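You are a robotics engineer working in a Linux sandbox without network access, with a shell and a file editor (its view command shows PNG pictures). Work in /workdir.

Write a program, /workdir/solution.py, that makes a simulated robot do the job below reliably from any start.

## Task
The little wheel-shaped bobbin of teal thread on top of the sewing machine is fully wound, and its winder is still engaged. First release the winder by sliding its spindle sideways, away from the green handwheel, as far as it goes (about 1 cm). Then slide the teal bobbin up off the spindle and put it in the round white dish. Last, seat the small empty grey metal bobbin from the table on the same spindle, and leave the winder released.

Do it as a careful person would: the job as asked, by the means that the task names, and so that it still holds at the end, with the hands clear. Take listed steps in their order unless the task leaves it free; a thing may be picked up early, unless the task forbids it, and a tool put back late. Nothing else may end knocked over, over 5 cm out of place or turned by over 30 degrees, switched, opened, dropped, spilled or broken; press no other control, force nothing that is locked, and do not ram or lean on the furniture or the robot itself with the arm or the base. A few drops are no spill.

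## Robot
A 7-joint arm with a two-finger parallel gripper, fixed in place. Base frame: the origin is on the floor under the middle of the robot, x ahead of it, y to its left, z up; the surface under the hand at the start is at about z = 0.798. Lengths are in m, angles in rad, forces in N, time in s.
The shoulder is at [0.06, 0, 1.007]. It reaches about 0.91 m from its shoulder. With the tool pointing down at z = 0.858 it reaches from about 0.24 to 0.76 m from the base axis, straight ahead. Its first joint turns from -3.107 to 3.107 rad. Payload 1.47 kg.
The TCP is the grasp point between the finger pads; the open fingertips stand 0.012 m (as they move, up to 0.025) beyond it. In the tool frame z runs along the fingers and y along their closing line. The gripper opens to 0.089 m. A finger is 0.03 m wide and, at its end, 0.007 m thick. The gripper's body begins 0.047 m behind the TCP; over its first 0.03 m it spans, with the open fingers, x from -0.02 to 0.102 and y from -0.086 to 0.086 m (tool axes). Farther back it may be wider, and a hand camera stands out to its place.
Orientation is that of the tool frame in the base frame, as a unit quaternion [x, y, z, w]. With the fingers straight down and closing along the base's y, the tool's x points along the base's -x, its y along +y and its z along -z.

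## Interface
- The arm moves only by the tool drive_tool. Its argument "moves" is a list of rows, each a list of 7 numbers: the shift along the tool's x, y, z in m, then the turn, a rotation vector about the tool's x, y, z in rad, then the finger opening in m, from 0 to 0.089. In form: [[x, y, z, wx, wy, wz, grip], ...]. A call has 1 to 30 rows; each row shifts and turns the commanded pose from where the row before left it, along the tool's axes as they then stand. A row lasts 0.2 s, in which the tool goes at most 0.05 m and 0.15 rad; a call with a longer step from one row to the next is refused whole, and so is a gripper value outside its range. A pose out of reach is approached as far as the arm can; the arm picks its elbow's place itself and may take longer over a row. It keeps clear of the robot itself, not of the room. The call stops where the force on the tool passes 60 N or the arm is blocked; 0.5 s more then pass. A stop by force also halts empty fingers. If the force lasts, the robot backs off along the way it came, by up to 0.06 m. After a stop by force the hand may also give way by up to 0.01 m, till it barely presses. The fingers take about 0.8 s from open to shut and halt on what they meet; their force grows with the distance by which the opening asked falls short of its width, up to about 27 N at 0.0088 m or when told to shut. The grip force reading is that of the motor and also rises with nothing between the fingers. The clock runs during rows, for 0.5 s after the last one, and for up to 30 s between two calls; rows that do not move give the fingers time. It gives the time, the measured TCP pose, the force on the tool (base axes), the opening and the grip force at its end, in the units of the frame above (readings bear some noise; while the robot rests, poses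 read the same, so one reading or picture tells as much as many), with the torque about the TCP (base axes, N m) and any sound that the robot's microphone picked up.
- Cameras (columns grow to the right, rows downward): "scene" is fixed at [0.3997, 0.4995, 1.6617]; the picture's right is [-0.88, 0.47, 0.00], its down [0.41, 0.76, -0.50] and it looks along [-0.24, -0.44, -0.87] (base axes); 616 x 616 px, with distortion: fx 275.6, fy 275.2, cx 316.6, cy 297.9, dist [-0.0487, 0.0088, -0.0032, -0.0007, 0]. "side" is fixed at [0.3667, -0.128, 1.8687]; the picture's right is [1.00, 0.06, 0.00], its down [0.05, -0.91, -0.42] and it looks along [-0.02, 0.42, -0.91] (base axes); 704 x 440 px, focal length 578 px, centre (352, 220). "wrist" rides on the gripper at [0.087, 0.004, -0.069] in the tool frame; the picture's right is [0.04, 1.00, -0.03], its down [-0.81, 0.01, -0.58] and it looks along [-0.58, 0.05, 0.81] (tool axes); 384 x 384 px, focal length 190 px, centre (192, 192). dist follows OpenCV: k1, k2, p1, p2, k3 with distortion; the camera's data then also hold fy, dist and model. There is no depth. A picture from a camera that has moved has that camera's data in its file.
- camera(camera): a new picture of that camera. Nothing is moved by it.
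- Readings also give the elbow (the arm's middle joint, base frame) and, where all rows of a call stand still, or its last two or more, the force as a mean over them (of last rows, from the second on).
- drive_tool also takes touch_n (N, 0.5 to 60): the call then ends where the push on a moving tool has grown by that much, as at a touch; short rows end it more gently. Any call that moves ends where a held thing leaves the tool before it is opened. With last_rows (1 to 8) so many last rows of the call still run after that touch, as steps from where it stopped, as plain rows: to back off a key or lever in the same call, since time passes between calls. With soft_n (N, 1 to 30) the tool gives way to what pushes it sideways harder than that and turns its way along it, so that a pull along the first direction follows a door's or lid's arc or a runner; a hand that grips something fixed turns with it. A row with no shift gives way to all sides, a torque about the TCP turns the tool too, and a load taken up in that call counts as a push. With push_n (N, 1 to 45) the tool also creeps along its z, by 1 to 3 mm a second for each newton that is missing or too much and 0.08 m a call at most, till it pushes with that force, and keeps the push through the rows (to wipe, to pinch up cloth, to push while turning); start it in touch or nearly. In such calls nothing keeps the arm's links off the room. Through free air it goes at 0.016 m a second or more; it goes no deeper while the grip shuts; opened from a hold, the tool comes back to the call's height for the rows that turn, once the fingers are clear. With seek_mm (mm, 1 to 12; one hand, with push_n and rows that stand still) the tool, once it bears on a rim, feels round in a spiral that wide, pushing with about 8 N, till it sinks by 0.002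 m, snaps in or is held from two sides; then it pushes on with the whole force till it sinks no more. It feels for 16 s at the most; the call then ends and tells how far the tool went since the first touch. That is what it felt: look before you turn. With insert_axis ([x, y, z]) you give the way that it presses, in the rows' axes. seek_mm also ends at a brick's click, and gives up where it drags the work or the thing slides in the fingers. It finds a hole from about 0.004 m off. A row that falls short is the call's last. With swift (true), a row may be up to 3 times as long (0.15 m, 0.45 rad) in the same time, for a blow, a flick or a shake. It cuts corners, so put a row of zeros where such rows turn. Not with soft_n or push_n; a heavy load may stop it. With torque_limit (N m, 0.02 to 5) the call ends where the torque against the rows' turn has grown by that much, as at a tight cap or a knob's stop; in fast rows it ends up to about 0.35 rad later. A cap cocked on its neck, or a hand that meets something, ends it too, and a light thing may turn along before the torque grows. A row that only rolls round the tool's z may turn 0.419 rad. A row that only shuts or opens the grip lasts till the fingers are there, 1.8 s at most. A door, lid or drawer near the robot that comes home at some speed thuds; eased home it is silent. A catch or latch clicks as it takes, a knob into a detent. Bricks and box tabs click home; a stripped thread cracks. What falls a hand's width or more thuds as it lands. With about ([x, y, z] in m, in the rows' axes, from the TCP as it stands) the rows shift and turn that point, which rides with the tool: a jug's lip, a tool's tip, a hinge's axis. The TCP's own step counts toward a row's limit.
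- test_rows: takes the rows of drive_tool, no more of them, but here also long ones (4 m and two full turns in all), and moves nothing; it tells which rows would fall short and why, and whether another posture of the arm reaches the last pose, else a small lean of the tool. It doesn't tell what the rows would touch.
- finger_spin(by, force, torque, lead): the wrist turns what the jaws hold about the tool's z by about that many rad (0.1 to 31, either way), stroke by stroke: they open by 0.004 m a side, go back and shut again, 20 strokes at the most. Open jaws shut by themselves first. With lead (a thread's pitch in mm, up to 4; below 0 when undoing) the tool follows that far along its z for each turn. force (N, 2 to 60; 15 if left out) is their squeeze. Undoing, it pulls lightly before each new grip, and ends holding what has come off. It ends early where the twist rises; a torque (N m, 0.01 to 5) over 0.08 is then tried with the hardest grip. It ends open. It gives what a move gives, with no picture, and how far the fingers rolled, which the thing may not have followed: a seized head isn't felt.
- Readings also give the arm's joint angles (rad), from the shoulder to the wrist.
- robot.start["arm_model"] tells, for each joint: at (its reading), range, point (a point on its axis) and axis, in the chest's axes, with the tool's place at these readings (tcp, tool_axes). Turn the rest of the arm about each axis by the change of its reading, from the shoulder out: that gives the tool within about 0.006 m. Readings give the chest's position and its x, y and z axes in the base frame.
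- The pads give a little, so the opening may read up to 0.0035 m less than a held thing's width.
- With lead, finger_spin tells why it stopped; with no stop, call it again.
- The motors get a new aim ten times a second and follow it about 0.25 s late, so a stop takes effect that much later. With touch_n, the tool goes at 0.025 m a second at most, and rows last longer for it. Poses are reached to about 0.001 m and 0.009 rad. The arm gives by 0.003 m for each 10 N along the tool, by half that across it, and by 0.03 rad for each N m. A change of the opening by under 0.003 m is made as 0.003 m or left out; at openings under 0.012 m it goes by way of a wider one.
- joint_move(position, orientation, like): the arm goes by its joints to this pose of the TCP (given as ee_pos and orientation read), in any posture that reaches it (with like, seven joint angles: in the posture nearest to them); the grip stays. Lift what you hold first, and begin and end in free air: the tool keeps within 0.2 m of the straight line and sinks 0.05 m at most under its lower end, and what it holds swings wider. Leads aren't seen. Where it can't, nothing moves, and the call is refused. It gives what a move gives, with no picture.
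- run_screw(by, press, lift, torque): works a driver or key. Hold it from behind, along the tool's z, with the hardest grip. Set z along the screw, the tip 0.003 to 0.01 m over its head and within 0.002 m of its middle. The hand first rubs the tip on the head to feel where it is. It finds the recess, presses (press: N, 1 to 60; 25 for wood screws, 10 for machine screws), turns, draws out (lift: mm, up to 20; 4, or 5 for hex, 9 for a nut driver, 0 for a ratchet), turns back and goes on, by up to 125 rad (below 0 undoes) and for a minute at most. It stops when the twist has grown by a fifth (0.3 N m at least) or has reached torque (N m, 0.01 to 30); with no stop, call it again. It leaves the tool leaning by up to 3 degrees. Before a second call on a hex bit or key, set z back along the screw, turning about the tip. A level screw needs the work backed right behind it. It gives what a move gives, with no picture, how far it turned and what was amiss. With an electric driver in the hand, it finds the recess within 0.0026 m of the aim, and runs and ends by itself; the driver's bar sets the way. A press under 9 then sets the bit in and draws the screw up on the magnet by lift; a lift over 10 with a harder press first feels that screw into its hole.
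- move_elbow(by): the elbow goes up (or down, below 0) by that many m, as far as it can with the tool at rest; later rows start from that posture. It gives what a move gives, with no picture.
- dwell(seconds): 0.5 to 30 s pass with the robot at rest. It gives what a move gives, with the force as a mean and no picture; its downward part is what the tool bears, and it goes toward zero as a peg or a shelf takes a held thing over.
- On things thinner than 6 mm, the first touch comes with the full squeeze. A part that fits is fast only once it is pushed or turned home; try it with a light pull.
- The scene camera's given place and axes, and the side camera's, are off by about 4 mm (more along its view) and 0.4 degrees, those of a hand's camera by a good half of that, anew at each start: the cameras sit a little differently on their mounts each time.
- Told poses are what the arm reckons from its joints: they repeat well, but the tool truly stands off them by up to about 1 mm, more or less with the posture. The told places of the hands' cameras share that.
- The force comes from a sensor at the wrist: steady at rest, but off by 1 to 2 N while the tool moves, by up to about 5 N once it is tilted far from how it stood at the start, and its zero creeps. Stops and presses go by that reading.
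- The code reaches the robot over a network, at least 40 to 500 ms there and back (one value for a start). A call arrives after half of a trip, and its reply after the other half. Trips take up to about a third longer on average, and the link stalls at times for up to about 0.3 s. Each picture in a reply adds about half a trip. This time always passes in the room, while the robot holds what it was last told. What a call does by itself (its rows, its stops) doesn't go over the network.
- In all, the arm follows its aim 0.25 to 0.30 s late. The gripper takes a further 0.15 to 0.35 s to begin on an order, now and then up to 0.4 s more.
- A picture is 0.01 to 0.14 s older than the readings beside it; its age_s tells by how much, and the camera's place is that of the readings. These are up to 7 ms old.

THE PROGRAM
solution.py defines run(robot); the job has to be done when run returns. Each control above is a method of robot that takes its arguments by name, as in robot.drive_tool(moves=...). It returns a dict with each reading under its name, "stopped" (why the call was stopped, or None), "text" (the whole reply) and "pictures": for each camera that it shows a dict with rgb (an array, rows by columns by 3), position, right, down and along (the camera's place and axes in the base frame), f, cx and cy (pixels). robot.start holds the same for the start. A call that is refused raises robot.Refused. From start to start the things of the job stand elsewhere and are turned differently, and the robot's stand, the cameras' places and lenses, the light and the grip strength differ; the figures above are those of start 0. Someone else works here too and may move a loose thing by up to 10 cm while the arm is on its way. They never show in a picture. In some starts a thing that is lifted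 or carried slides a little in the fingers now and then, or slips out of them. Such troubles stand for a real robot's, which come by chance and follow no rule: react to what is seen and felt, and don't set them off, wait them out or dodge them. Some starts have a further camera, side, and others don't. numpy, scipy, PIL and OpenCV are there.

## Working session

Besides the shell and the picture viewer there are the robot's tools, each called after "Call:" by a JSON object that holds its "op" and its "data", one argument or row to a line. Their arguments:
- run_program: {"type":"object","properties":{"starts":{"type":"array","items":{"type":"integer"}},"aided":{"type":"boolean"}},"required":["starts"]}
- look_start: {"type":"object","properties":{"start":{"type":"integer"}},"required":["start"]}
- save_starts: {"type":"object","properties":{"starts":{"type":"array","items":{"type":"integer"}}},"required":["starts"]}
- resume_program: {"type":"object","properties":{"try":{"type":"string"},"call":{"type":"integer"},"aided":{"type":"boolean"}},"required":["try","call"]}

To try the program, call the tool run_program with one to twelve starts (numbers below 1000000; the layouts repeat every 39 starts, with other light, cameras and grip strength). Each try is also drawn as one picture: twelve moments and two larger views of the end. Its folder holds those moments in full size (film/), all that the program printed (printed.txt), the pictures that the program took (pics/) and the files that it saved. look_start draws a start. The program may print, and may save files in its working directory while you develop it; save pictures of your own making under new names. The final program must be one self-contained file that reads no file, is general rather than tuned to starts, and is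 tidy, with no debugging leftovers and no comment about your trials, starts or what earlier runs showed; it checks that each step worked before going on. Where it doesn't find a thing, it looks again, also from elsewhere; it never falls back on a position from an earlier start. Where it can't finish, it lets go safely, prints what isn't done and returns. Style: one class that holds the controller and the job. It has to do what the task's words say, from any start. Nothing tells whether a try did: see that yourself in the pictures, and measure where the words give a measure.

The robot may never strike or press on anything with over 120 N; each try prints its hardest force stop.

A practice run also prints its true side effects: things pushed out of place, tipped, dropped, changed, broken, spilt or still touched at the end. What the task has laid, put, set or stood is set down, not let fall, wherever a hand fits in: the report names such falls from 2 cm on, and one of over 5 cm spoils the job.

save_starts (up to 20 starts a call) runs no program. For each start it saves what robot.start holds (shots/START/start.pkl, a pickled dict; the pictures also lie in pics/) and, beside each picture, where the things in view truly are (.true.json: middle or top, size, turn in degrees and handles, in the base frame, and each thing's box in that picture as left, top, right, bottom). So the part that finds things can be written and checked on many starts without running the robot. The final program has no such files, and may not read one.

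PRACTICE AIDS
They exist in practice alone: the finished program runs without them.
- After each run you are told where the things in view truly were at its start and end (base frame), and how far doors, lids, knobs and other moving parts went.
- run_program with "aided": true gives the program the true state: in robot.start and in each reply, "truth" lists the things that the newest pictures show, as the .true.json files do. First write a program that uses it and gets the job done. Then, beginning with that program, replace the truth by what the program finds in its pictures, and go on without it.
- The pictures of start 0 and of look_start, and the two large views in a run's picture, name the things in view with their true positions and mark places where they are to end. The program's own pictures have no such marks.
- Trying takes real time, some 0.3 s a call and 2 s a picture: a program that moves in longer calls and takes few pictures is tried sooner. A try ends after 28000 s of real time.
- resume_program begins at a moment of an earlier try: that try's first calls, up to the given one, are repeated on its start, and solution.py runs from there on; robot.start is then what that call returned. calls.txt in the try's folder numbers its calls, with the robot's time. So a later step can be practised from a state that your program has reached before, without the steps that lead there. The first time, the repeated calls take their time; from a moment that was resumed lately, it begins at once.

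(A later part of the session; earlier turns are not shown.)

Call:
{"op": "run_program", "data": {
  "starts": [27,28,29,30,31,32,33,34,35,36,37,38]
}}

```text
start 27: the program ran to its end; ended at 169 s after 99 calls; force stops 0; side effects: none; picture: runs/032_start27/film.png
truly, at the start (base frame, m): bobbin winder middle [0.626, -0.098, 1.083], slid to 0.012 (shut 0.0, open 0.012); bobbin middle [0.626, -0.098, 1.095], turned -90.0 degrees; sorting dish top [0.386, -0.006, 0.815], turned 126.0 degrees; empty bobbin middle [0.451, -0.258, 0.814], turned 168.0 degrees; bobbin winder spindle top [0.626, -0.098, 1.083], turned -90.0 degrees; spool of thread middle [0.652, -0.006, 1.11], turned -90.0 degrees; stitch length dial middle [0.557, -0.087, 1.016], turned to -30.0 degrees (shut -90.0, open 90.0)
truly, at the end (base frame, m): bobbin winder middle [0.626, -0.086, 1.083], slid to 0.0 (shut 0.0, open 0.012); bobbin middle [0.388, -0.007, 0.821], turned -92.0 degrees; sorting dish top [0.386, -0.006, 0.815], turned 126.0 degrees; empty bobbin middle [0.626, -0.086, 1.089], turned -165.0 degrees; bobbin winder spindle top [0.626, -0.086, 1.083], turned -90.0 degrees; stitch length dial middle [0.557, -0.087, 1.016], turned to -30.0 degrees (shut -90.0, open 90.0); spool of thread middle [0.652, -0.006, 1.11], turned -90.0 degrees; handwheel middle [0.629, -0.163, 1.023], turned to -0.0 degrees (shut 0.0, open 360.0); sewing machine power key middle [0.56, -0.119, 0.93], slid to -0.0 (shut 0.0, open 0.003); sew key middle [0.56, -0.057, 0.93], slid to -0.0 (shut 0.0, open 0.003); sewing machine middle [0.627, 0.044, 0.971], turned -90.0 degrees
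truly, parts that move: bobbin winder slides from 0 (shut) to 12 (open) mm: 12 at the start, -0 to 12 on the way, 0 at the end; stitch length dial turns from -90 (shut) to 90 (open) degrees: -30 at the start, -30 to -30 on the way, -30 at the end; handwheel turns from 0 (shut) to 360 (open) degrees: -0 at the start, -0 to -0 on the way, -0 at the end; sew key slides from 0 (shut) to 3 (open) mm: -0 at the start, -0 to -0 on the way, -0 at the end; reverse key slides from 0 (shut) to 3 (open) mm: -0 at the start, -0 to -0 on the way, -0 at the end; sewing machine power key slides from 0 (shut) to 3 (open) mm: -0 at the start, -0 to -0 on the way, -0 at the end; bobbin cover slides from 0 (shut) to 38 (open) mm: 0 at the start, 0 to 0 on the way, 0 at the end; top right chest drawer slides from 0 (shut) to 433 (open) mm: 0 at the start, 0 to 0 on the way, 0 at the end

start 28: the program ran to its end; ended at 202 s after 104 calls; force stops 0; side effects: none; picture: runs/032_start28/film.png
truly, at the start (base frame, m): bobbin winder middle [0.491, 0.36, 1.069], slid to 0.012 (shut 0.0, open 0.012); bobbin middle [0.491, 0.36, 1.082], turned -49.0 degrees; sorting dish top [0.269, 0.256, 0.802], turned -5.0 degrees; empty bobbin middle [0.361, 0.138, 0.8], turned 63.0 degrees; bobbin winder spindle top [0.491, 0.36, 1.069], turned -49.0 degrees; stitch length dial middle [0.432, 0.322, 1.003], turned to -30.0 degrees (shut -90.0, open 90.0); spool of thread middle [0.449, 0.446, 1.096], turned -49.0 degrees; handwheel middle [0.536, 0.313, 1.01], turned to -0.0 degrees (shut 0.0, open 360.0)
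truly, at the end (base frame, m): bobbin winder middle [0.483, 0.369, 1.069], slid to 0.0 (shut 0.0, open 0.012); bobbin middle [0.269, 0.253, 0.808], turned -39.0 degrees; sorting dish top [0.269, 0.256, 0.802], turned -5.0 degrees; empty bobbin middle [0.483, 0.369, 1.075], turned 87.0 degrees; bobbin winder spindle top [0.483, 0.369, 1.069], turned -49.0 degrees; stitch length dial middle [0.432, 0.322, 1.003], turned to -30.0 degrees (shut -90.0, open 90.0); spool of thread middle [0.449, 0.446, 1.096], turned -49.0 degrees; handwheel middle [0.536, 0.313, 1.01], turned to -0.0 degrees (shut 0.0, open 360.0); take-up lever middle [0.297, 0.521, 1.051], slid to 0.0001 (shut 0.0, open 0.05); reverse key middle [0.434, 0.325, 0.917], slid to -0.0 (shut 0.0, open 0.003); sewing machine power key middle [0.455, 0.301, 0.917], slid to -0.0 (shut 0.0, open 0.003); sew key middle [0.414, 0.347, 0.917], slid to -0.0 (shut 0.0, open 0.003); sewing machine middle [0.398, 0.467, 0.958], turned -49.0 degrees
truly, parts that move: bobbin winder slides from 0 (shut) to 12 (open) mm: 12 at the start, -0 to 12 on the way, 0 at the end; stitch length dial turns from -90 (shut) to 90 (open) degrees: -30 at the start, -30 to -30 on the way, -30 at the end; handwheel turns from 0 (shut) to 360 (open) degrees: -0 at the start, -0 to -0 on the way, -0 at the end; take-up lever slides from 0 (shut) to 50 (open) mm: 0.1 at the start, 0.1 to 0.1 on the way, 0.1 at the end; sew key slides from 0 (shut) to 3 (open) mm: -0 at the start, -0 to -0 on the way, -0 at the end; reverse key slides from 0 (shut) to 3 (open) mm: -0 at the start, -0 to -0 on the way, -0 at the end; sewing machine power key slides from 0 (shut) to 3 (open) mm: -0 at the start, -0 to -0 on the way, -0 at the end; presser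 foot slides from 0 (shut) to 13 (open) mm: -0 at the start, -0 to -0 on the way, -0 at the end

start 29: the program ran to its end; ended at 219 s after 113 calls; force stops 0; side effects: none; picture: runs/032_start29/film.png
truly, at the start (base frame, m): bobbin winder middle [0.45, 0.381, 1.076], slid to 0.012 (shut 0.0, open 0.012); bobbin middle [0.45, 0.381, 1.089], turned -40.0 degrees; sorting dish top [0.195, 0.241, 0.808], turned 160.0 degrees; empty bobbin middle [0.454, 0.158, 0.808], turned -131.0 degrees; bobbin winder spindle top [0.45, 0.381, 1.076], turned -40.0 degrees; take-up lever middle [0.234, 0.511, 1.058], slid to 0.0001 (shut 0.0, open 0.05); spool of thread middle [0.396, 0.46, 1.103], turned -40.0 degrees; stitch length dial middle [0.397, 0.334, 1.01], turned to -30.0 degrees (shut -90.0, open 90.0); sewing machine middle [0.341, 0.473, 0.965], turned -40.0 degrees; bobbin cover middle [0.219, 0.514, 0.873], slid to 0.0 (shut 0.0, open 0.038); sew key middle [0.375, 0.357, 0.924], slid to -0.0 (shut 0.0, open 0.003); reverse key middle [0.398, 0.337, 0.924], slid to -0.0 (shut 0.0, open 0.003)
truly, at the end (base frame, m): bobbin winder middle [0.441, 0.389, 1.076], slid to 0.0 (shut 0.0, open 0.012); bobbin middle [0.195, 0.241, 0.814], turned -18.0 degrees; sorting dish top [0.195, 0.241, 0.808], turned 160.0 degrees; empty bobbin middle [0.441, 0.389, 1.082], turned -118.0 degrees; bobbin winder spindle top [0.441, 0.389, 1.076], turned -40.0 degrees; stitch length dial middle [0.397, 0.334, 1.01], turned to -30.0 degrees (shut -90.0, open 90.0); spool of thread middle [0.396, 0.46, 1.103], turned -40.0 degrees; handwheel middle [0.501, 0.341, 1.017], turned to -0.0 degrees (shut 0.0, open 360.0); take-up lever middle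 [0.234, 0.511, 1.058], slid to 0.0001 (shut 0.0, open 0.05); sewing machine power key middle [0.423, 0.317, 0.924], slid to -0.0 (shut 0.0, open 0.003); sew key middle [0.375, 0.357, 0.924], slid to -0.0 (shut 0.0, open 0.003); sewing machine middle [0.341, 0.473, 0.965], turned -40.0 degrees
truly, parts that move: bobbin winder slides from 0 (shut) to 12 (open) mm: 12 at the start, -0 to 12 on the way, 0 at the end; take-up lever slides from 0 (shut) to 50 (open) mm: 0.1 at the start, 0.1 to 0.1 on the way, 0.1 at the end; stitch length dial turns from -90 (shut) to 90 (open) degrees: -30 at the start, -30 to -30 on the way, -30 at the end; bobbin cover slides from 0 (shut) to 38 (open) mm: 0 at the start, 0 to 0 on the way, 0 at the end; sew key slides from 0 (shut) to 3 (open) mm: -0 at the start, -0 to -0 on the way, -0 at the end; reverse key slides from 0 (shut) to 3 (open) mm: -0 at the start, -0 to -0 on the way, -0 at the end; handwheel turns from 0 (shut) to 360 (open) degrees: -0 at the start, -0 to -0 on the way, -0 at the end; sewing machine power key slides from 0 (shut) to 3 (open) mm: -0 at the start, -0 to -0 on the way, -0 at the end

start 30: the program ran to its end; ended at 180 s after 107 calls; force stops 0; side effects: none; picture: runs/032_start30/film.png
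truly, at the start (base frame, m): bobbin winder middle [0.567, 0.317, 1.081], slid to 0.012 (shut 0.0, open 0.012); bobbin middle [0.567, 0.317, 1.094], turned -51.0 degrees; sorting dish top [0.354, 0.182, 0.814], turned 132.0 degrees; empty bobbin middle [0.495, 0.149, 0.812], turned -83.0 degrees; bobbin winder spindle top [0.567, 0.317, 1.081], turned -51.0 degrees; stitch length dial middle [0.506, 0.281, 1.014], turned to -30.0 degrees (shut -90.0, open 90.0); handwheel middle [0.61, 0.268, 1.021], turned to -0.0 degrees (shut 0.0, open 360.0); spool of thread middle [0.529, 0.404, 1.108], turned -51.0 degrees; sewing machine power key middle [0.529, 0.259, 0.928], slid to -0.0 (shut 0.0, open 0.003); reverse key middle [0.509, 0.284, 0.928], slid to -0.0 (shut 0.0, open 0.003); sew key middle [0.49, 0.307, 0.928], slid to -0.0 (shut 0.0, open 0.003)
truly, at the end (base frame, m): bobbin winder middle [0.559, 0.326, 1.081], slid to -0.0 (shut 0.0, open 0.012); bobbin middle [0.35, 0.179, 0.82], turned -71.0 degrees; sorting dish top [0.353, 0.183, 0.814], turned 132.0 degrees; empty bobbin middle [0.56, 0.326, 1.087], turned -61.0 degrees; bobbin winder spindle top [0.559, 0.326, 1.081], turned -51.0 degrees; stitch length dial middle [0.506, 0.281, 1.014], turned to -30.0 degrees (shut -90.0, open 90.0); spool of thread middle [0.529, 0.404, 1.108], turned -51.0 degrees; handwheel middle [0.61, 0.268, 1.021], turned to -0.0 degrees (shut 0.0, open 360.0); take-up lever middle [0.379, 0.485, 1.062], slid to 0.0001 (shut 0.0, open 0.05); sewing machine power key middle [0.529, 0.259, 0.928], slid to -0.0 (shut 0.0, open 0.003); sew key middle [0.49, 0.307, 0.928], slid to -0.0 (shut 0.0, open 0.003); sewing machine middle [0.478, 0.427, 0.97], turned -51.0 degrees
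truly, parts that move: bobbin winder slides from 0 (shut) to 12 (open) mm: 12 at the start, -0 to 12 on the way, -0 at the end; stitch length dial turns from -90 (shut) to 90 (open) degrees: -30 at the start, -30 to -30 on the way, -30 at the end; handwheel turns from 0 (shut) to 360 (open) degrees: -0 at the start, -0 to -0 on the way, -0 at the end; sewing machine power key slides from 0 (shut) to 3 (open) mm: -0 at the start, -0 to -0 on the way, -0 at the end; reverse key slides from 0 (shut) to 3 (open) mm: -0 at the start, -0 to -0 on the way, -0 at the end; sew key slides from 0 (shut) to 3 (open) mm: -0 at the start, -0 to -0 on the way, -0 at the end; take-up lever slides from 0 (shut) to 50 (open) mm: 0.1 at the start, 0.1 to 0.1 on the way, 0.1 at the end; bobbin cover slides from 0 (shut) to 38 (open) mm: 0 at the start, 0 to 0 on the way, 0 at the end

start 31: the program ran to its end; ended at 183 s after 104 calls; force stops 0; side effects: none; picture: runs/032_start31/film.png
truly, at the start (base frame, m): bobbin winder middle [0.47, 0.391, 1.067], slid to 0.012 (shut 0.0, open 0.012); bobbin middle [0.47, 0.392, 1.08], turned -43.0 degrees; sorting dish top [0.208, 0.324, 0.8], turned 26.0 degrees; empty bobbin middle [0.375, 0.242, 0.799], turned -139.0 degrees; bobbin winder spindle top [0.47, 0.391, 1.067], turned -43.0 degrees; take-up lever middle [0.26, 0.532, 1.049], slid to 0.0001 (shut 0.0, open 0.05); spool of thread middle [0.419, 0.472, 1.094], turned -43.0 degrees; stitch length dial middle [0.415, 0.347, 1.001], turned to -30.0 degrees (shut -90.0, open 90.0); sew key middle [0.395, 0.371, 0.915], slid to -0.0 (shut 0.0, open 0.003); reverse key middle [0.416, 0.35, 0.915], slid to -0.0 (shut 0.0, open 0.003); sewing machine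 middle [0.366, 0.488, 0.956], turned -43.0 degrees; handwheel middle [0.519, 0.349, 1.008], turned to -0.0 degrees (shut 0.0, open 360.0); sewing machine power key middle [0.44, 0.329, 0.915], slid to -0.0 (shut 0.0, open 0.003); bobbin cover middle [0.246, 0.535, 0.864], slid to 0.0 (shut 0.0, open 0.038); sorting dish middle [0.208, 0.324, 0.811], turned 26.0 degrees; presser foot middle [0.285, 0.578, 0.887], slid to -0.0 (shut 0.0, open 0.013)
truly, at the end (base frame, m): bobbin winder middle [0.461, 0.4, 1.067], slid to 0.0 (shut 0.0, open 0.012); bobbin middle [0.209, 0.323, 0.806], turned -23.0 degrees; sorting dish top [0.209, 0.325, 0.8], turned 26.0 degrees; empty bobbin middle [0.461, 0.4, 1.073], turned -84.0 degrees; bobbin winder spindle top [0.461, 0.4, 1.067], turned -43.0 degrees; stitch length dial middle [0.415, 0.347, 1.001], turned to -30.0 degrees (shut -90.0, open 90.0); spool of thread middle [0.419, 0.472, 1.094], turned -43.0 degrees; handwheel middle [0.519, 0.349, 1.008], turned to -0.0 degrees (shut 0.0, open 360.0); sewing machine power key middle [0.44, 0.329, 0.915], slid to -0.0 (shut 0.0, open 0.003); sew key middle [0.395, 0.371, 0.915], slid to -0.0 (shut 0.0, open 0.003); sewing machine middle [0.366, 0.488, 0.956], turned -43.0 degrees
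truly, parts that move: bobbin winder slides from 0 (shut) to 12 (open) mm: 12 at the start, -0 to 12 on the way, 0 at the end; take-up lever slides from 0 (shut) to 50 (open) mm: 0.1 at the start, 0.1 to 0.1 on the way, 0.1 at the end; stitch length dial turns from -90 (shut) to 90 (open) degrees: -30 at the start, -30 to -30 on the way, -30 at the end; sew key slides from 0 (shut) to 3 (open) mm: -0 at the start, -0 to -0 on the way, -0 at the end; reverse key slides from 0 (shut) to 3 (open) mm: -0 at the start, -0 to -0 on the way, -0 at the end; handwheel turns from 0 (shut) to 360 (open) degrees: -0 at the start, -0 to -0 on the way, -0 at the end; sewing machine power key slides from 0 (shut) to 3 (open) mm: -0 at the start, -0 to -0 on the way, -0 at the end; bobbin cover slides from 0 (shut) to 38 (open) mm: 0 at the start, 0 to 0 on the way, 0 at the end

start 32: the program ran to its end; ended at 171 s after 103 calls; force stops 0; side effects: none; picture: runs/032_start32/film.png
truly, at the start (base frame, m): bobbin winder middle [0.536, 0.356, 1.072], slid to 0.012 (shut 0.0, open 0.012); bobbin middle [0.536, 0.356, 1.085], turned -52.0 degrees; sorting dish top [0.292, 0.325, 0.804], turned -36.0 degrees; empty bobbin middle [0.457, 0.192, 0.803], turned 124.0 degrees; bobbin winder spindle top [0.536, 0.356, 1.072], turned -52.0 degrees; stitch length dial middle [0.475, 0.32, 1.005], turned to -30.0 degrees (shut -90.0, open 90.0); spool of thread middle [0.499, 0.444, 1.098], turned -52.0 degrees; handwheel middle [0.579, 0.307, 1.012], turned to -0.0 degrees (shut 0.0, open 360.0); sew key middle [0.459, 0.347, 0.919], slid to -0.0 (shut 0.0, open 0.003); reverse key middle [0.477, 0.323, 0.919], slid to -0.0 (shut 0.0, open 0.003); sewing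 machine power key middle [0.497, 0.298, 0.919], slid to -0.0 (shut 0.0, open 0.003); sewing machine middle [0.448, 0.467, 0.96], turned -52.0 degrees; sorting dish middle [0.292, 0.325, 0.816], turned -36.0 degrees
truly, at the end (base frame, m): bobbin winder middle [0.529, 0.365, 1.072], slid to 0.0 (shut 0.0, open 0.012); bobbin middle [0.292, 0.323, 0.81], turned -35.0 degrees; sorting dish top [0.293, 0.326, 0.804], turned -36.0 degrees; empty bobbin middle [0.529, 0.365, 1.077], turned 159.0 degrees; bobbin winder spindle top [0.529, 0.365, 1.072], turned -52.0 degrees; stitch length dial middle [0.475, 0.32, 1.005], turned to -30.0 degrees (shut -90.0, open 90.0); spool of thread middle [0.499, 0.444, 1.098], turned -52.0 degrees; handwheel middle [0.579, 0.307, 1.012], turned to -0.0 degrees (shut 0.0, open 360.0); sewing machine power key middle [0.497, 0.298, 0.919], slid to -0.0 (shut 0.0, open 0.003); sew key middle [0.459, 0.347, 0.919], slid to -0.0 (shut 0.0, open 0.003); sewing machine middle [0.448, 0.467, 0.96], turned -52.0 degrees
truly, parts that move: bobbin winder slides from 0 (shut) to 12 (open) mm: 12 at the start, -0 to 12 on the way, 0 at the end; stitch length dial turns from -90 (shut) to 90 (open) degrees: -30 at the start, -30 to -30 on the way, -30 at the end; handwheel turns from 0 (shut) to 360 (open) degrees: -0 at the start, -0 to -0 on the way, -0 at the end; sew key slides from 0 (shut) to 3 (open) mm: -0 at the start, -0 to -0 on the way, -0 at the end; reverse key slides from 0 (shut) to 3 (open) mm: -0 at the start, -0 to -0 on the way, -0 at the end; sewing machine power key slides from 0 (shut) to 3 (open) mm: -0 at the start, -0 to -0 on the way, -0 at the end; presser foot slides from 0 (shut) to 13 (open) mm: -0 at the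 start, -0 to -0 on the way, -0 at the end; bobbin cover slides from 0 (shut) to 38 (open) mm: 0 at the start, 0 to 0 on the way, 0 at the end

start 33: the program ran to its end; ended at 212 s after 103 calls; force stops 0; side effects: none; picture: runs/032_start33/film.png
truly, at the start (base frame, m): bobbin winder middle [0.621, -0.217, 1.07], slid to 0.012 (shut 0.0, open 0.012); bobbin middle [0.621, -0.217, 1.083], turned -97.0 degrees; sorting dish top [0.464, -0.084, 0.803], turned -19.0 degrees; empty bobbin middle [0.42, -0.34, 0.802], turned 85.0 degrees; bobbin winder spindle top [0.621, -0.217, 1.07], turned -97.0 degrees
truly, at the end (base frame, m): bobbin winder middle [0.622, -0.206, 1.07], slid to 0.0 (shut 0.0, open 0.012); bobbin middle [0.467, -0.082, 0.808], turned -75.0 degrees; sorting dish top [0.464, -0.084, 0.803], turned -19.0 degrees; empty bobbin middle [0.622, -0.205, 1.076], turned 125.0 degrees; bobbin winder spindle top [0.622, -0.206, 1.07], turned -97.0 degrees; stitch length dial middle [0.553, -0.199, 1.004], turned to -30.0 degrees (shut -90.0, open 90.0); spool of thread middle [0.657, -0.129, 1.097], turned -97.0 degrees; handwheel middle [0.616, -0.282, 1.011], turned to 0.0 degrees (shut 0.0, open 360.0); sewing machine power key middle [0.553, -0.23, 0.918], slid to -0.0 (shut 0.0, open 0.003); sew key middle [0.56, -0.169, 0.918], slid to -0.0 (shut 0.0, open 0.003); sewing machine middle [0.638, -0.077, 0.959], turned -97.0 degrees
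truly, parts that move: bobbin winder slides from 0 (shut) to 12 (open) mm: 12 at the start, -0 to 12 on the way, 0 at the end; stitch length dial turns from -90 (shut) to 90 (open) degrees: -30 at the start, -30 to -30 on the way, -30 at the end; handwheel turns from 0 (shut) to 360 (open) degrees: -0 at the start, -0 to -0 on the way, 0 at the end; sew key slides from 0 (shut) to 3 (open) mm: -0 at the start, -0 to -0 on the way, -0 at the end; reverse key slides from 0 (shut) to 3 (open) mm: -0 at the start, -0 to -0 on the way, -0 at the end; presser foot slides from 0 (shut) to 13 (open) mm: -0 at the start, -0 to -0 on the way, -0 at the end; bobbin cover slides from 0 (shut) to 38 (open) mm: 0 at the start, 0 to 0 on the way, 0 at the end; sewing machine power key slides from 0 (shut) to 3 (open) mm: -0 at the start, -0 to -0 on the way, -0 at the end

start 34: the program ran to its end; ended at 181 s after 103 calls; force stops 0; side effects: none; picture: runs/032_start34/film.png
truly, at the start (base frame, m): bobbin winder middle [0.513, 0.317, 1.072], slid to 0.012 (shut 0.0, open 0.012); bobbin middle [0.513, 0.317, 1.085], turned -52.0 degrees; sorting dish top [0.283, 0.327, 0.805], turned -154.0 degrees; empty bobbin middle [0.338, 0.097, 0.804], turned -179.0 degrees; bobbin winder spindle top [0.513, 0.317, 1.072], turned -52.0 degrees; stitch length dial middle [0.452, 0.281, 1.006], turned to -30.0 degrees (shut -90.0, open 90.0)
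truly, at the end (base frame, m): bobbin winder middle [0.506, 0.326, 1.072], slid to 0.0 (shut 0.0, open 0.012); bobbin middle [0.285, 0.328, 0.811], turned -4.0 degrees; sorting dish top [0.283, 0.328, 0.805], turned -154.0 degrees; empty bobbin middle [0.506, 0.326, 1.078], turned -158.0 degrees; bobbin winder spindle top [0.506, 0.326, 1.072], turned -52.0 degrees; stitch length dial middle [0.452, 0.281, 1.006], turned to -30.0 degrees (shut -90.0, open 90.0); spool of thread middle [0.476, 0.404, 1.099], turned -52.0 degrees; handwheel middle [0.556, 0.267, 1.013], turned to -0.0 degrees (shut 0.0, open 360.0); take-up lever middle [0.328, 0.487, 1.054], slid to 0.0001 (shut 0.0, open 0.05); reverse key middle [0.454, 0.284, 0.92], slid to -0.0 (shut 0.0, open 0.003); sewing machine power key middle [0.474, 0.259, 0.92], slid to -0.0 (shut 0.0, open 0.003); sew key middle [0.436, 0.308, 0.92], slid to -0.0 (shut 0.0, open 0.003); sewing machine middle [0.425, 0.428, 0.961], turned -52.0 degrees
truly, parts that move: bobbin winder slides from 0 (shut) to 12 (open) mm: 12 at the start, -0 to 12 on the way, 0 at the end; stitch length dial turns from -90 (shut) to 90 (open) degrees: -30 at the start, -30 to -30 on the way, -30 at the end; take-up lever slides from 0 (shut) to 50 (open) mm: 0.1 at the start, 0.1 to 0.1 on the way, 0.1 at the end; handwheel turns from 0 (shut) to 360 (open) degrees: -0 at the start, -0 to -0 on the way, -0 at the end; sew key slides from 0 (shut) to 3 (open) mm: -0 at the start, -0 to -0 on the way, -0 at the end; reverse key slides from 0 (shut) to 3 (open) mm: -0 at the start, -0 to -0 on the way, -0 at the end; sewing machine power key slides from 0 (shut) to 3 (open) mm: -0 at the start, -0 to -0 on the way, -0 at the end; bobbin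 cover slides from 0 (shut) to 38 (open) mm: 0 at the start, 0 to 0 on the way, 0 at the end

start 35: the program ran to its end; ended at 168 s after 100 calls; force stops 0; side effects: none; picture: runs/032_start35/film.png
truly, at the start (base frame, m): bobbin winder middle [0.531, 0.312, 1.077], slid to 0.012 (shut 0.0, open 0.012); bobbin middle [0.531, 0.312, 1.09], turned -51.0 degrees; sorting dish top [0.301, 0.283, 0.81], turned 25.0 degrees; empty bobbin middle [0.338, 0.169, 0.809], turned 59.0 degrees; bobbin winder spindle top [0.531, 0.312, 1.077], turned -51.0 degrees; stitch length dial middle [0.47, 0.276, 1.011], turned to -30.0 degrees (shut -90.0, open 90.0); handwheel middle [0.574, 0.263, 1.018], turned to -0.0 degrees (shut 0.0, open 360.0); spool of thread middle [0.492, 0.399, 1.104], turned -51.0 degrees; sewing machine power key middle [0.492, 0.254, 0.925], slid to -0.0 (shut 0.0, open 0.003); reverse key middle [0.472, 0.279, 0.925], slid to -0.0 (shut 0.0, open 0.003); sew key middle [0.453, 0.302, 0.925], slid to -0.0 (shut 0.0, open 0.003); take-up lever middle [0.343, 0.48, 1.059], slid to 0.0001 (shut 0.0, open 0.05)
truly, at the end (base frame, m): bobbin winder middle [0.523, 0.321, 1.077], slid to -0.0 (shut 0.0, open 0.012); bobbin middle [0.299, 0.28, 0.816], turned -40.0 degrees; sorting dish top [0.301, 0.283, 0.81], turned 25.0 degrees; empty bobbin middle [0.523, 0.322, 1.083], turned 60.0 degrees; bobbin winder spindle top [0.523, 0.321, 1.077], turned -51.0 degrees; stitch length dial middle [0.47, 0.276, 1.011], turned to -30.0 degrees (shut -90.0, open 90.0); spool of thread middle [0.492, 0.399, 1.104], turned -51.0 degrees; handwheel middle [0.574, 0.263, 1.018], turned to -0.0 degrees (shut 0.0, open 360.0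); take-up lever middle [0.343, 0.48, 1.059], slid to 0.0001 (shut 0.0, open 0.05); reverse key middle [0.472, 0.279, 0.925], slid to -0.0 (shut 0.0, open 0.003); sewing machine power key middle [0.492, 0.254, 0.925], slid to -0.0 (shut 0.0, open 0.003); sew key middle [0.453, 0.302, 0.925], slid to -0.0 (shut 0.0, open 0.003); sewing machine middle [0.442, 0.423, 0.966], turned -51.0 degrees
truly, parts that move: bobbin winder slides from 0 (shut) to 12 (open) mm: 12 at the start, -0 to 12 on the way, -0 at the end; stitch length dial turns from -90 (shut) to 90 (open) degrees: -30 at the start, -30 to -30 on the way, -30 at the end; handwheel turns from 0 (shut) to 360 (open) degrees: -0 at the start, -0 to -0 on the way, -0 at the end; sewing machine power key slides from 0 (shut) to 3 (open) mm: -0 at the start, -0 to -0 on the way, -0 at the end; reverse key slides from 0 (shut) to 3 (open) mm: -0 at the start, -0 to -0 on the way, -0 at the end; sew key slides from 0 (shut) to 3 (open) mm: -0 at the start, -0 to -0 on the way, -0 at the end; take-up lever slides from 0 (shut) to 50 (open) mm: 0.1 at the start, 0.1 to 0.1 on the way, 0.1 at the end; bobbin cover slides from 0 (shut) to 38 (open) mm: 0 at the start, 0 to 0 on the way, 0 at the end

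start 36: the program ran to its end; ended at 178 s after 105 calls; force stops 0; side effects: none; picture: runs/032_start36/film.png
truly, at the start (base frame, m): bobbin winder middle [0.5, 0.303, 1.066], slid to 0.012 (shut 0.0, open 0.012); bobbin middle [0.5, 0.303, 1.079], turned -52.0 degrees; sorting dish top [0.276, 0.236, 0.798], turned -126.0 degrees; empty bobbin middle [0.414, 0.107, 0.797], turned 172.0 degrees; bobbin winder spindle top [0.5, 0.303, 1.066], turned -52.0 degrees
truly, at the end (base frame, m): bobbin winder middle [0.493, 0.313, 1.066], slid to 0.0 (shut 0.0, open 0.012); bobbin middle [0.275, 0.239, 0.804], turned -42.0 degrees; sorting dish top [0.276, 0.236, 0.798], turned -126.0 degrees; empty bobbin middle [0.493, 0.313, 1.071], turned 117.0 degrees; bobbin winder spindle top [0.493, 0.313, 1.066], turned -52.0 degrees; stitch length dial middle [0.439, 0.268, 0.999], turned to -30.0 degrees (shut -90.0, open 90.0); spool of thread middle [0.463, 0.391, 1.092], turned -52.0 degrees; handwheel middle [0.543, 0.254, 1.006], turned to -0.0 degrees (shut 0.0, open 360.0); take-up lever middle [0.314, 0.473, 1.047], slid to 0.0001 (shut 0.0, open 0.05); sewing machine power key middle [0.461, 0.246, 0.913], slid to -0.0 (shut 0.0, open 0.003); sew key middle [0.423, 0.294, 0.913], slid to -0.0 (shut 0.0, open 0.003); sewing machine middle [0.412, 0.414, 0.954], turned -52.0 degrees
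truly, parts that move: bobbin winder slides from 0 (shut) to 12 (open) mm: 12 at the start, -0 to 12 on the way, 0 at the end; take-up lever slides from 0 (shut) to 50 (open) mm: 0.1 at the start, 0.1 to 0.1 on the way, 0.1 at the end; stitch length dial turns from -90 (shut) to 90 (open) degrees: -30 at the start, -30 to -30 on the way, -30 at the end; handwheel turns from 0 (shut) to 360 (open) degrees: -0 at the start, -0 to -0 on the way, -0 at the end; sew key slides from 0 (shut) to 3 (open) mm: -0 at the start, -0 to -0 on the way, -0 at the end; reverse key slides from 0 (shut) to 3 (open) mm: -0 at the start, -0 to -0 on the way, -0 at the end; sewing machine power key slides from 0 (shut) to 3 (open) mm: -0 at the start, -0 to -0 on the way, -0 at the end; bobbin cover slides from 0 (shut) to 38 (open) mm: 0 at the start, 0 to 0 on the way, 0 at the end

start 37: the program ran to its end; ended at 182 s after 107 calls; force stops 0; side effects: none; picture: runs/032_start37/film.png
truly, at the start (base frame, m): bobbin winder middle [0.566, 0.318, 1.074], slid to 0.012 (shut 0.0, open 0.012); bobbin middle [0.565, 0.318, 1.087], turned -50.0 degrees; sorting dish top [0.313, 0.258, 0.806], turned -32.0 degrees; empty bobbin middle [0.523, 0.069, 0.806], turned 114.0 degrees; bobbin winder spindle top [0.566, 0.318, 1.074], turned -50.0 degrees; spool of thread middle [0.526, 0.405, 1.101], turned -50.0 degrees; stitch length dial middle [0.505, 0.281, 1.008], turned to -30.0 degrees (shut -90.0, open 90.0); take-up lever middle [0.376, 0.484, 1.056], slid to 0.0001 (shut 0.0, open 0.05); handwheel middle [0.609, 0.27, 1.015], turned to -0.0 degrees (shut 0.0, open 360.0); sew key middle [0.488, 0.307, 0.922], slid to -0.0 (shut 0.0, open 0.003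); reverse key middle [0.507, 0.284, 0.922], slid to -0.0 (shut 0.0, open 0.003); sewing machine power key middle [0.528, 0.259, 0.922], slid to -0.0 (shut 0.0, open 0.003); sewing machine middle [0.475, 0.427, 0.963], turned -50.0 degrees; presser foot lever middle [0.455, 0.475, 0.945], turned to -0.0 degrees (shut 0.0, open 50.0); sorting dish middle [0.313, 0.258, 0.817], turned -32.0 degrees
truly, at the end (base frame, m): bobbin winder middle [0.558, 0.327, 1.074], slid to 0.0 (shut 0.0, open 0.012); bobbin middle [0.312, 0.26, 0.812], turned -45.0 degrees; sorting dish top [0.313, 0.258, 0.806], turned -32.0 degrees; empty bobbin middle [0.558, 0.327, 1.08], turned 145.0 degrees; bobbin winder spindle top [0.558, 0.327, 1.074], turned -50.0 degrees; stitch length dial middle [0.505, 0.281, 1.008], turned to -30.0 degrees (shut -90.0, open 90.0); spool of thread middle [0.526, 0.405, 1.101], turned -50.0 degrees; handwheel middle [0.609, 0.27, 1.015], turned to 0.0 degrees (shut 0.0, open 360.0); reverse key middle [0.507, 0.284, 0.922], slid to -0.0 (shut 0.0, open 0.003); sewing machine power key middle [0.528, 0.259, 0.922], slid to -0.0 (shut 0.0, open 0.003); sew key middle [0.488, 0.307, 0.922], slid to -0.0 (shut 0.0, open 0.003); sewing machine middle [0.475, 0.427, 0.963], turned -50.0 degrees; presser foot lever middle [0.455, 0.475, 0.945], turned to -0.0 degrees (shut 0.0, open 50.0)
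truly, parts that move: bobbin winder slides from 0 (shut) to 12 (open) mm: 12 at the start, -0 to 12 on the way, 0 at the end; stitch length dial turns from -90 (shut) to 90 (open) degrees: -30 at the start, -30 to -30 on the way, -30 at the end; take-up lever slides from 0 (shut) to 50 (open) mm: 0.1 at the start, 0.1 to 0.1 on the way, 0.1 at the end; handwheel turns from 0 (shut) to 360 (open) degrees: -0 at the start, -0 to -0 on the way, 0 at the end; sew key slides from 0 (shut) to 3 (open) mm: -0 at the start, -0 to -0 on the way, -0 at the end; reverse key slides from 0 (shut) to 3 (open) mm: -0 at the start, -0 to -0 on the way, -0 at the end; sewing machine power key slides from 0 (shut) to 3 (open) mm: -0 at the start, -0 to -0 on the way, -0 at the end; presser foot lever turns from 0 (shut) to 50 (open) degrees: -0 at the start, -0 to -0 on the way, -0 at the end

start 38: the program ran to its end; ended at 206 s after 106 calls; force stops 0; side effects: none; picture: runs/032_start38/film.png
truly, at the start (base frame, m): bobbin winder middle [0.502, 0.354, 1.074], slid to 0.012 (shut 0.0, open 0.012); bobbin middle [0.501, 0.354, 1.088], turned -50.0 degrees; sorting dish top [0.234, 0.225, 0.807], turned -66.0 degrees; empty bobbin middle [0.42, 0.143, 0.805], turned 112.0 degrees; bobbin winder spindle top [0.502, 0.354, 1.074], turned -50.0 degrees; stitch length dial middle [0.442, 0.317, 1.008], turned to -30.0 degrees (shut -90.0, open 90.0)
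truly, at the end (base frame, m): bobbin winder middle [0.494, 0.363, 1.074], slid to 0.0 (shut 0.0, open 0.012); bobbin middle [0.234, 0.223, 0.813], turned -36.0 degrees; sorting dish top [0.234, 0.225, 0.807], turned -66.0 degrees; empty bobbin middle [0.494, 0.363, 1.08], turned -95.0 degrees; bobbin winder spindle top [0.494, 0.363, 1.074], turned -50.0 degrees; stitch length dial middle [0.442, 0.317, 1.008], turned to -30.0 degrees (shut -90.0, open 90.0); spool of thread middle [0.462, 0.44, 1.101], turned -50.0 degrees; handwheel middle [0.546, 0.306, 1.015], turned to -0.0 degrees (shut 0.0, open 360.0); take-up lever middle [0.311, 0.519, 1.056], slid to 0.0001 (shut 0.0, open 0.05); reverse key middle [0.444, 0.319, 0.922], slid to -0.0 (shut 0.0, open 0.003); sewing machine power key middle [0.464, 0.295, 0.922], slid to -0.0 (shut 0.0, open 0.003); sew key middle [0.424, 0.342, 0.922], slid to -0.0 (shut 0.0, open 0.003); sewing machine middle [0.41, 0.463, 0.963], turned -50.0 degrees
truly, parts that move: bobbin winder slides from 0 (shut) to 12 (open) mm: 12 at the start, -0 to 12 on the way, 0 at the end; stitch length dial turns from -90 (shut) to 90 (open) degrees: -30 at the start, -30 to -30 on the way, -30 at the end; take-up lever slides from 0 (shut) to 50 (open) mm: 0.1 at the start, 0.1 to 0.1 on the way, 0.1 at the end; handwheel turns from 0 (shut) to 360 (open) degrees: -0 at the start, -0 to -0 on the way, -0 at the end; sew key slides from 0 (shut) to 3 (open) mm: -0 at the start, -0 to -0 on the way, -0 at the end; reverse key slides from 0 (shut) to 3 (open) mm: -0 at the start, -0 to -0 on the way, -0 at the end; sewing machine power key slides from 0 (shut) to 3 (open) mm: -0 at the start, -0 to -0 on the way, -0 at the end; bobbin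 cover slides from 0 (shut) to 38 (open) mm: 0 at the start, 0 to 0 on the way, 0 at the end
```

```bash
cd /workdir; cmp solution.py dev/main.py && cmp solution.py runs/032_start38/solution.py && echo same; cat runs/032_*/printed.txt | wc -c; head -12 runs/032_start29/calls.txt | cut -c1-220; grep -il -E "left the tool|thud|sound" runs/03[12]_*/calls.txt; for d in runs/03[12]_*; do echo -n "$(basename $d):$(grep -c camera $d/calls.txt) "; done; echo; ls runs/032_start27/pics | grep png | tr '\n' ' '; grep -n -E "open\(|pickle|truth|print" solution.py
```

```text
same
0
1 1.6 s drive_tool
2 6.0 s joint_move
3 6.4 s camera
4 7.7 s drive_tool
5 9.8 s drive_tool
6 10.2 s camera
7 12.4 s drive_tool
8 12.8 s camera
9 14.6 s drive_tool
10 15.0 s camera
11 18.0 s drive_tool
12 24.4 s drive_tool
031_start86:27 031_start87:27 031_start88:27 031_start89:27 031_start90:27 031_start91:31 031_start92:31 031_start93:27 031_start94:27 031_start95:29 032_start27:27 032_start28:27 032_start29:27 032_start30:27 032_start31:27 032_start32:27 032_start33:27 032_start34:27 032_start35:27 032_start36:27 032_start37:27 032_start38:27 
000_scene.png 000_side.png 000_wrist.png 004_wrist.png 007_wrist.png 010_wrist.png 012_wrist.png 023_wrist.png 025_wrist.png 027_wrist.png 032_wrist.png 034_wrist.png 039_wrist.png 042_wrist.png 046_wrist.png 050_wrist.png 052_wrist.png 057_wrist.png 060_wrist.png 065_wrist.png 068_wrist.png 074_wrist.png 076_wrist.png 083_wrist.png 085_wrist.png 088_wrist.png 089_wrist.png 113_wrist.png 116_wrist.png 118_wrist.png 736:            print(f"Stopped: {trouble}. Not done: {'; '.join(name for _, name in steps)}.")
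740:            print(f"The hand is not clear: {trouble}.")
```

```bash
cd /workdir/dev && python3 - <<'EOF'
import glob,cv2,numpy as np
ims=[]
for d in sorted(glob.glob('../runs/032_*')):
    p=sorted(glob.glob(d+'/pics/*_wrist.png'))[1:]
    for f,box in ((p[12],(60,260,92,292)),(p[-3],(120,320,92,292))):
        im=cv2.resize(cv2.imread(f)[box[0]:box[1],box[2]:box[3]],(300,300),interpolation=cv2.INTER_CUBIC)
        cv2.putText(im,d[-2:],(5,22),0,0.7,(0,255,255),2); ims.append(im)
cv2.imwrite('end_check.png',np.vstack([np.hstack(ims[i:i+6]) for i in range(0,24,6)]))
rows=[]
for s in (91,92,95):
    p=sorted(glob.glob(f'../runs/031_start{s}/pics/*_wrist.png'))[1:]
    r=[]
    for i in range(14,22):
        im=cv2.resize(cv2.imread(p[i]),(240,240),interpolation=cv2.INTER_AREA); cv2.putText(im,f'{s}:{i}',(5,20),0,0.6,(0,255,255),2); r.append(im)
    rows.append(np.hstack(r))
cv2.imwrite('extra_check.png',np.vstack(rows))
EOF
```

```text
(no output)
```

View /workdir/dev/end_check.png

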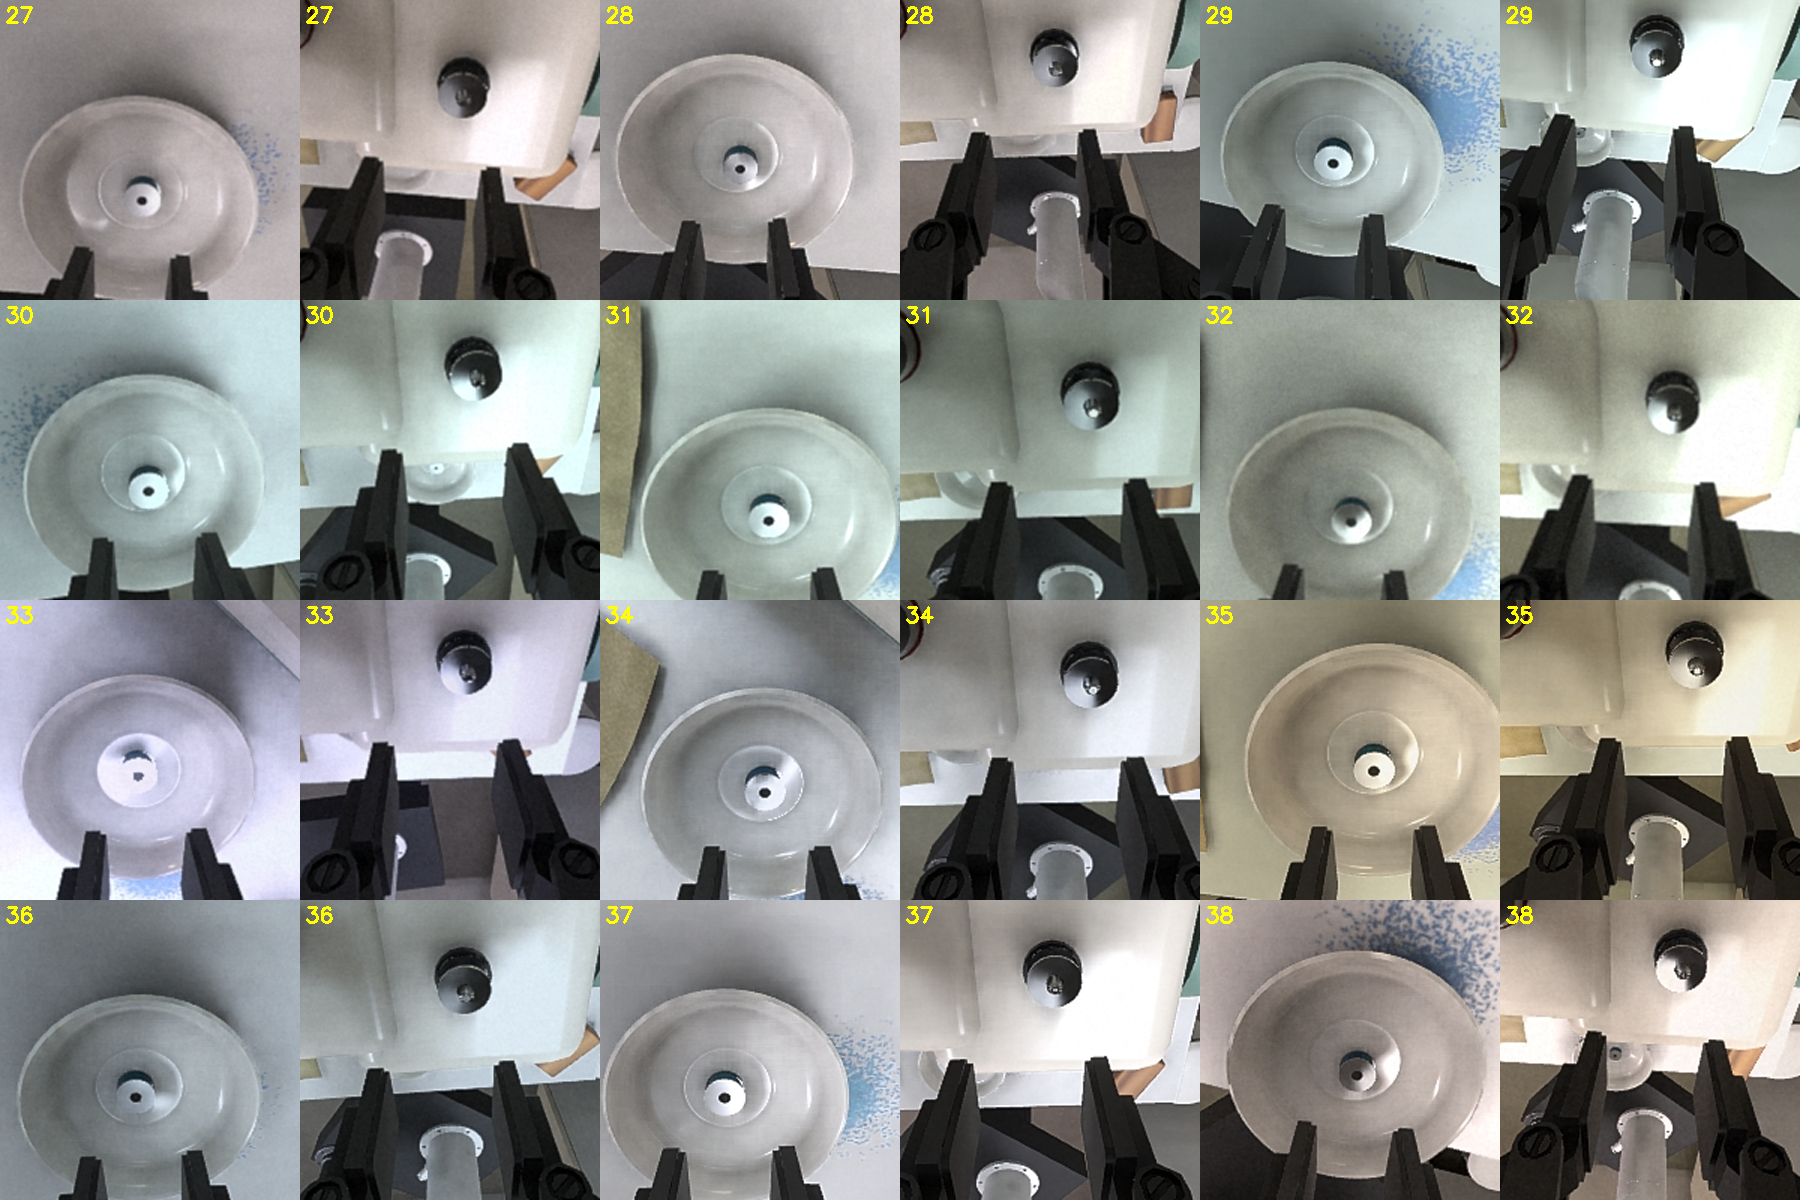

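View /workdir/dev/extra_check.png

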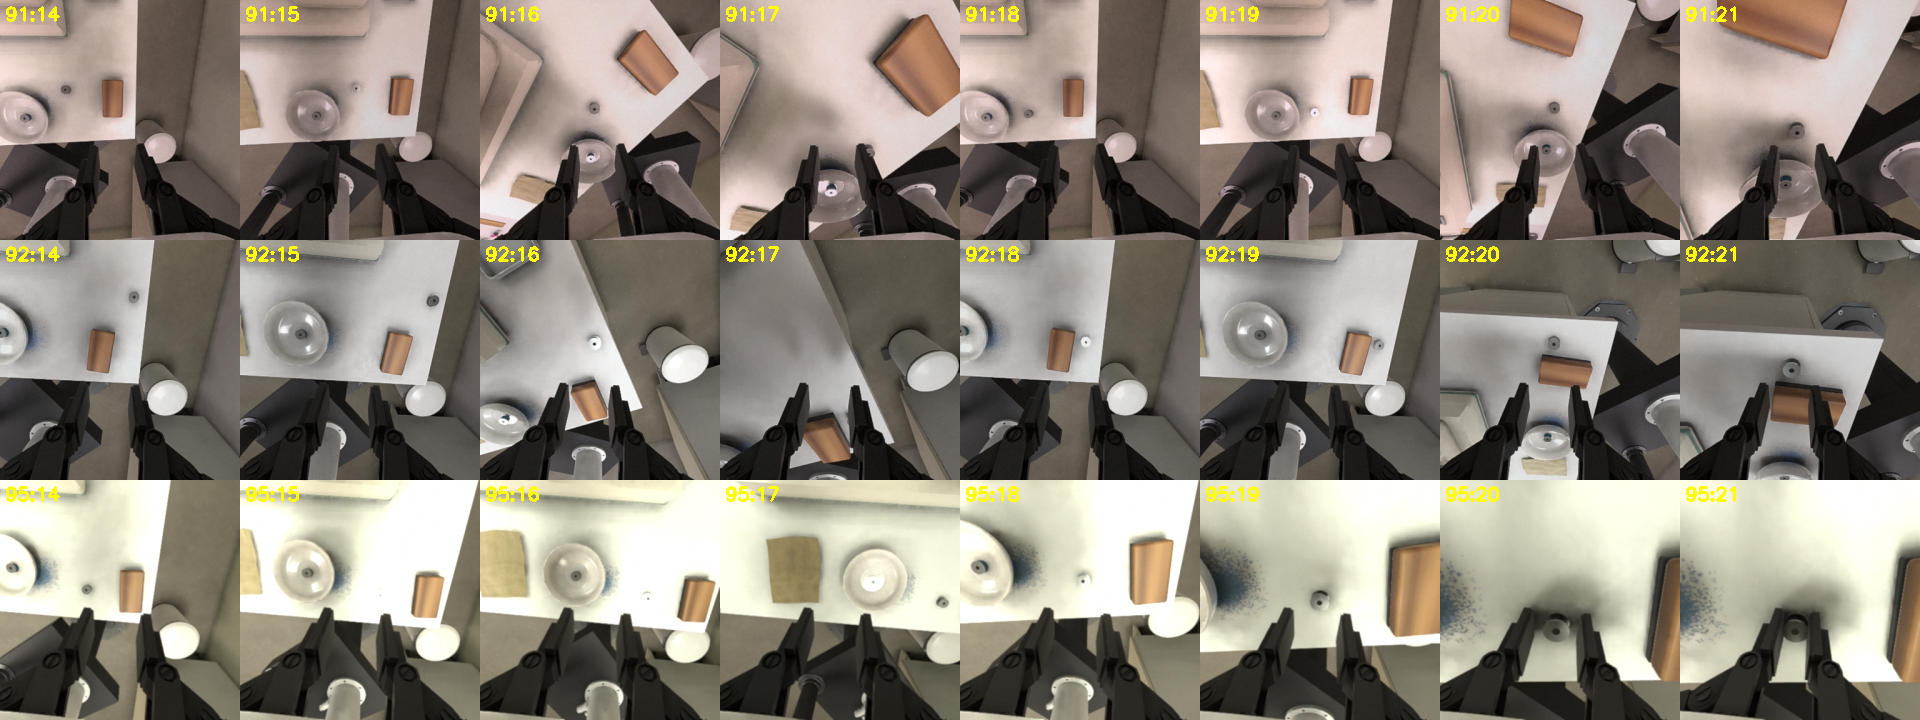

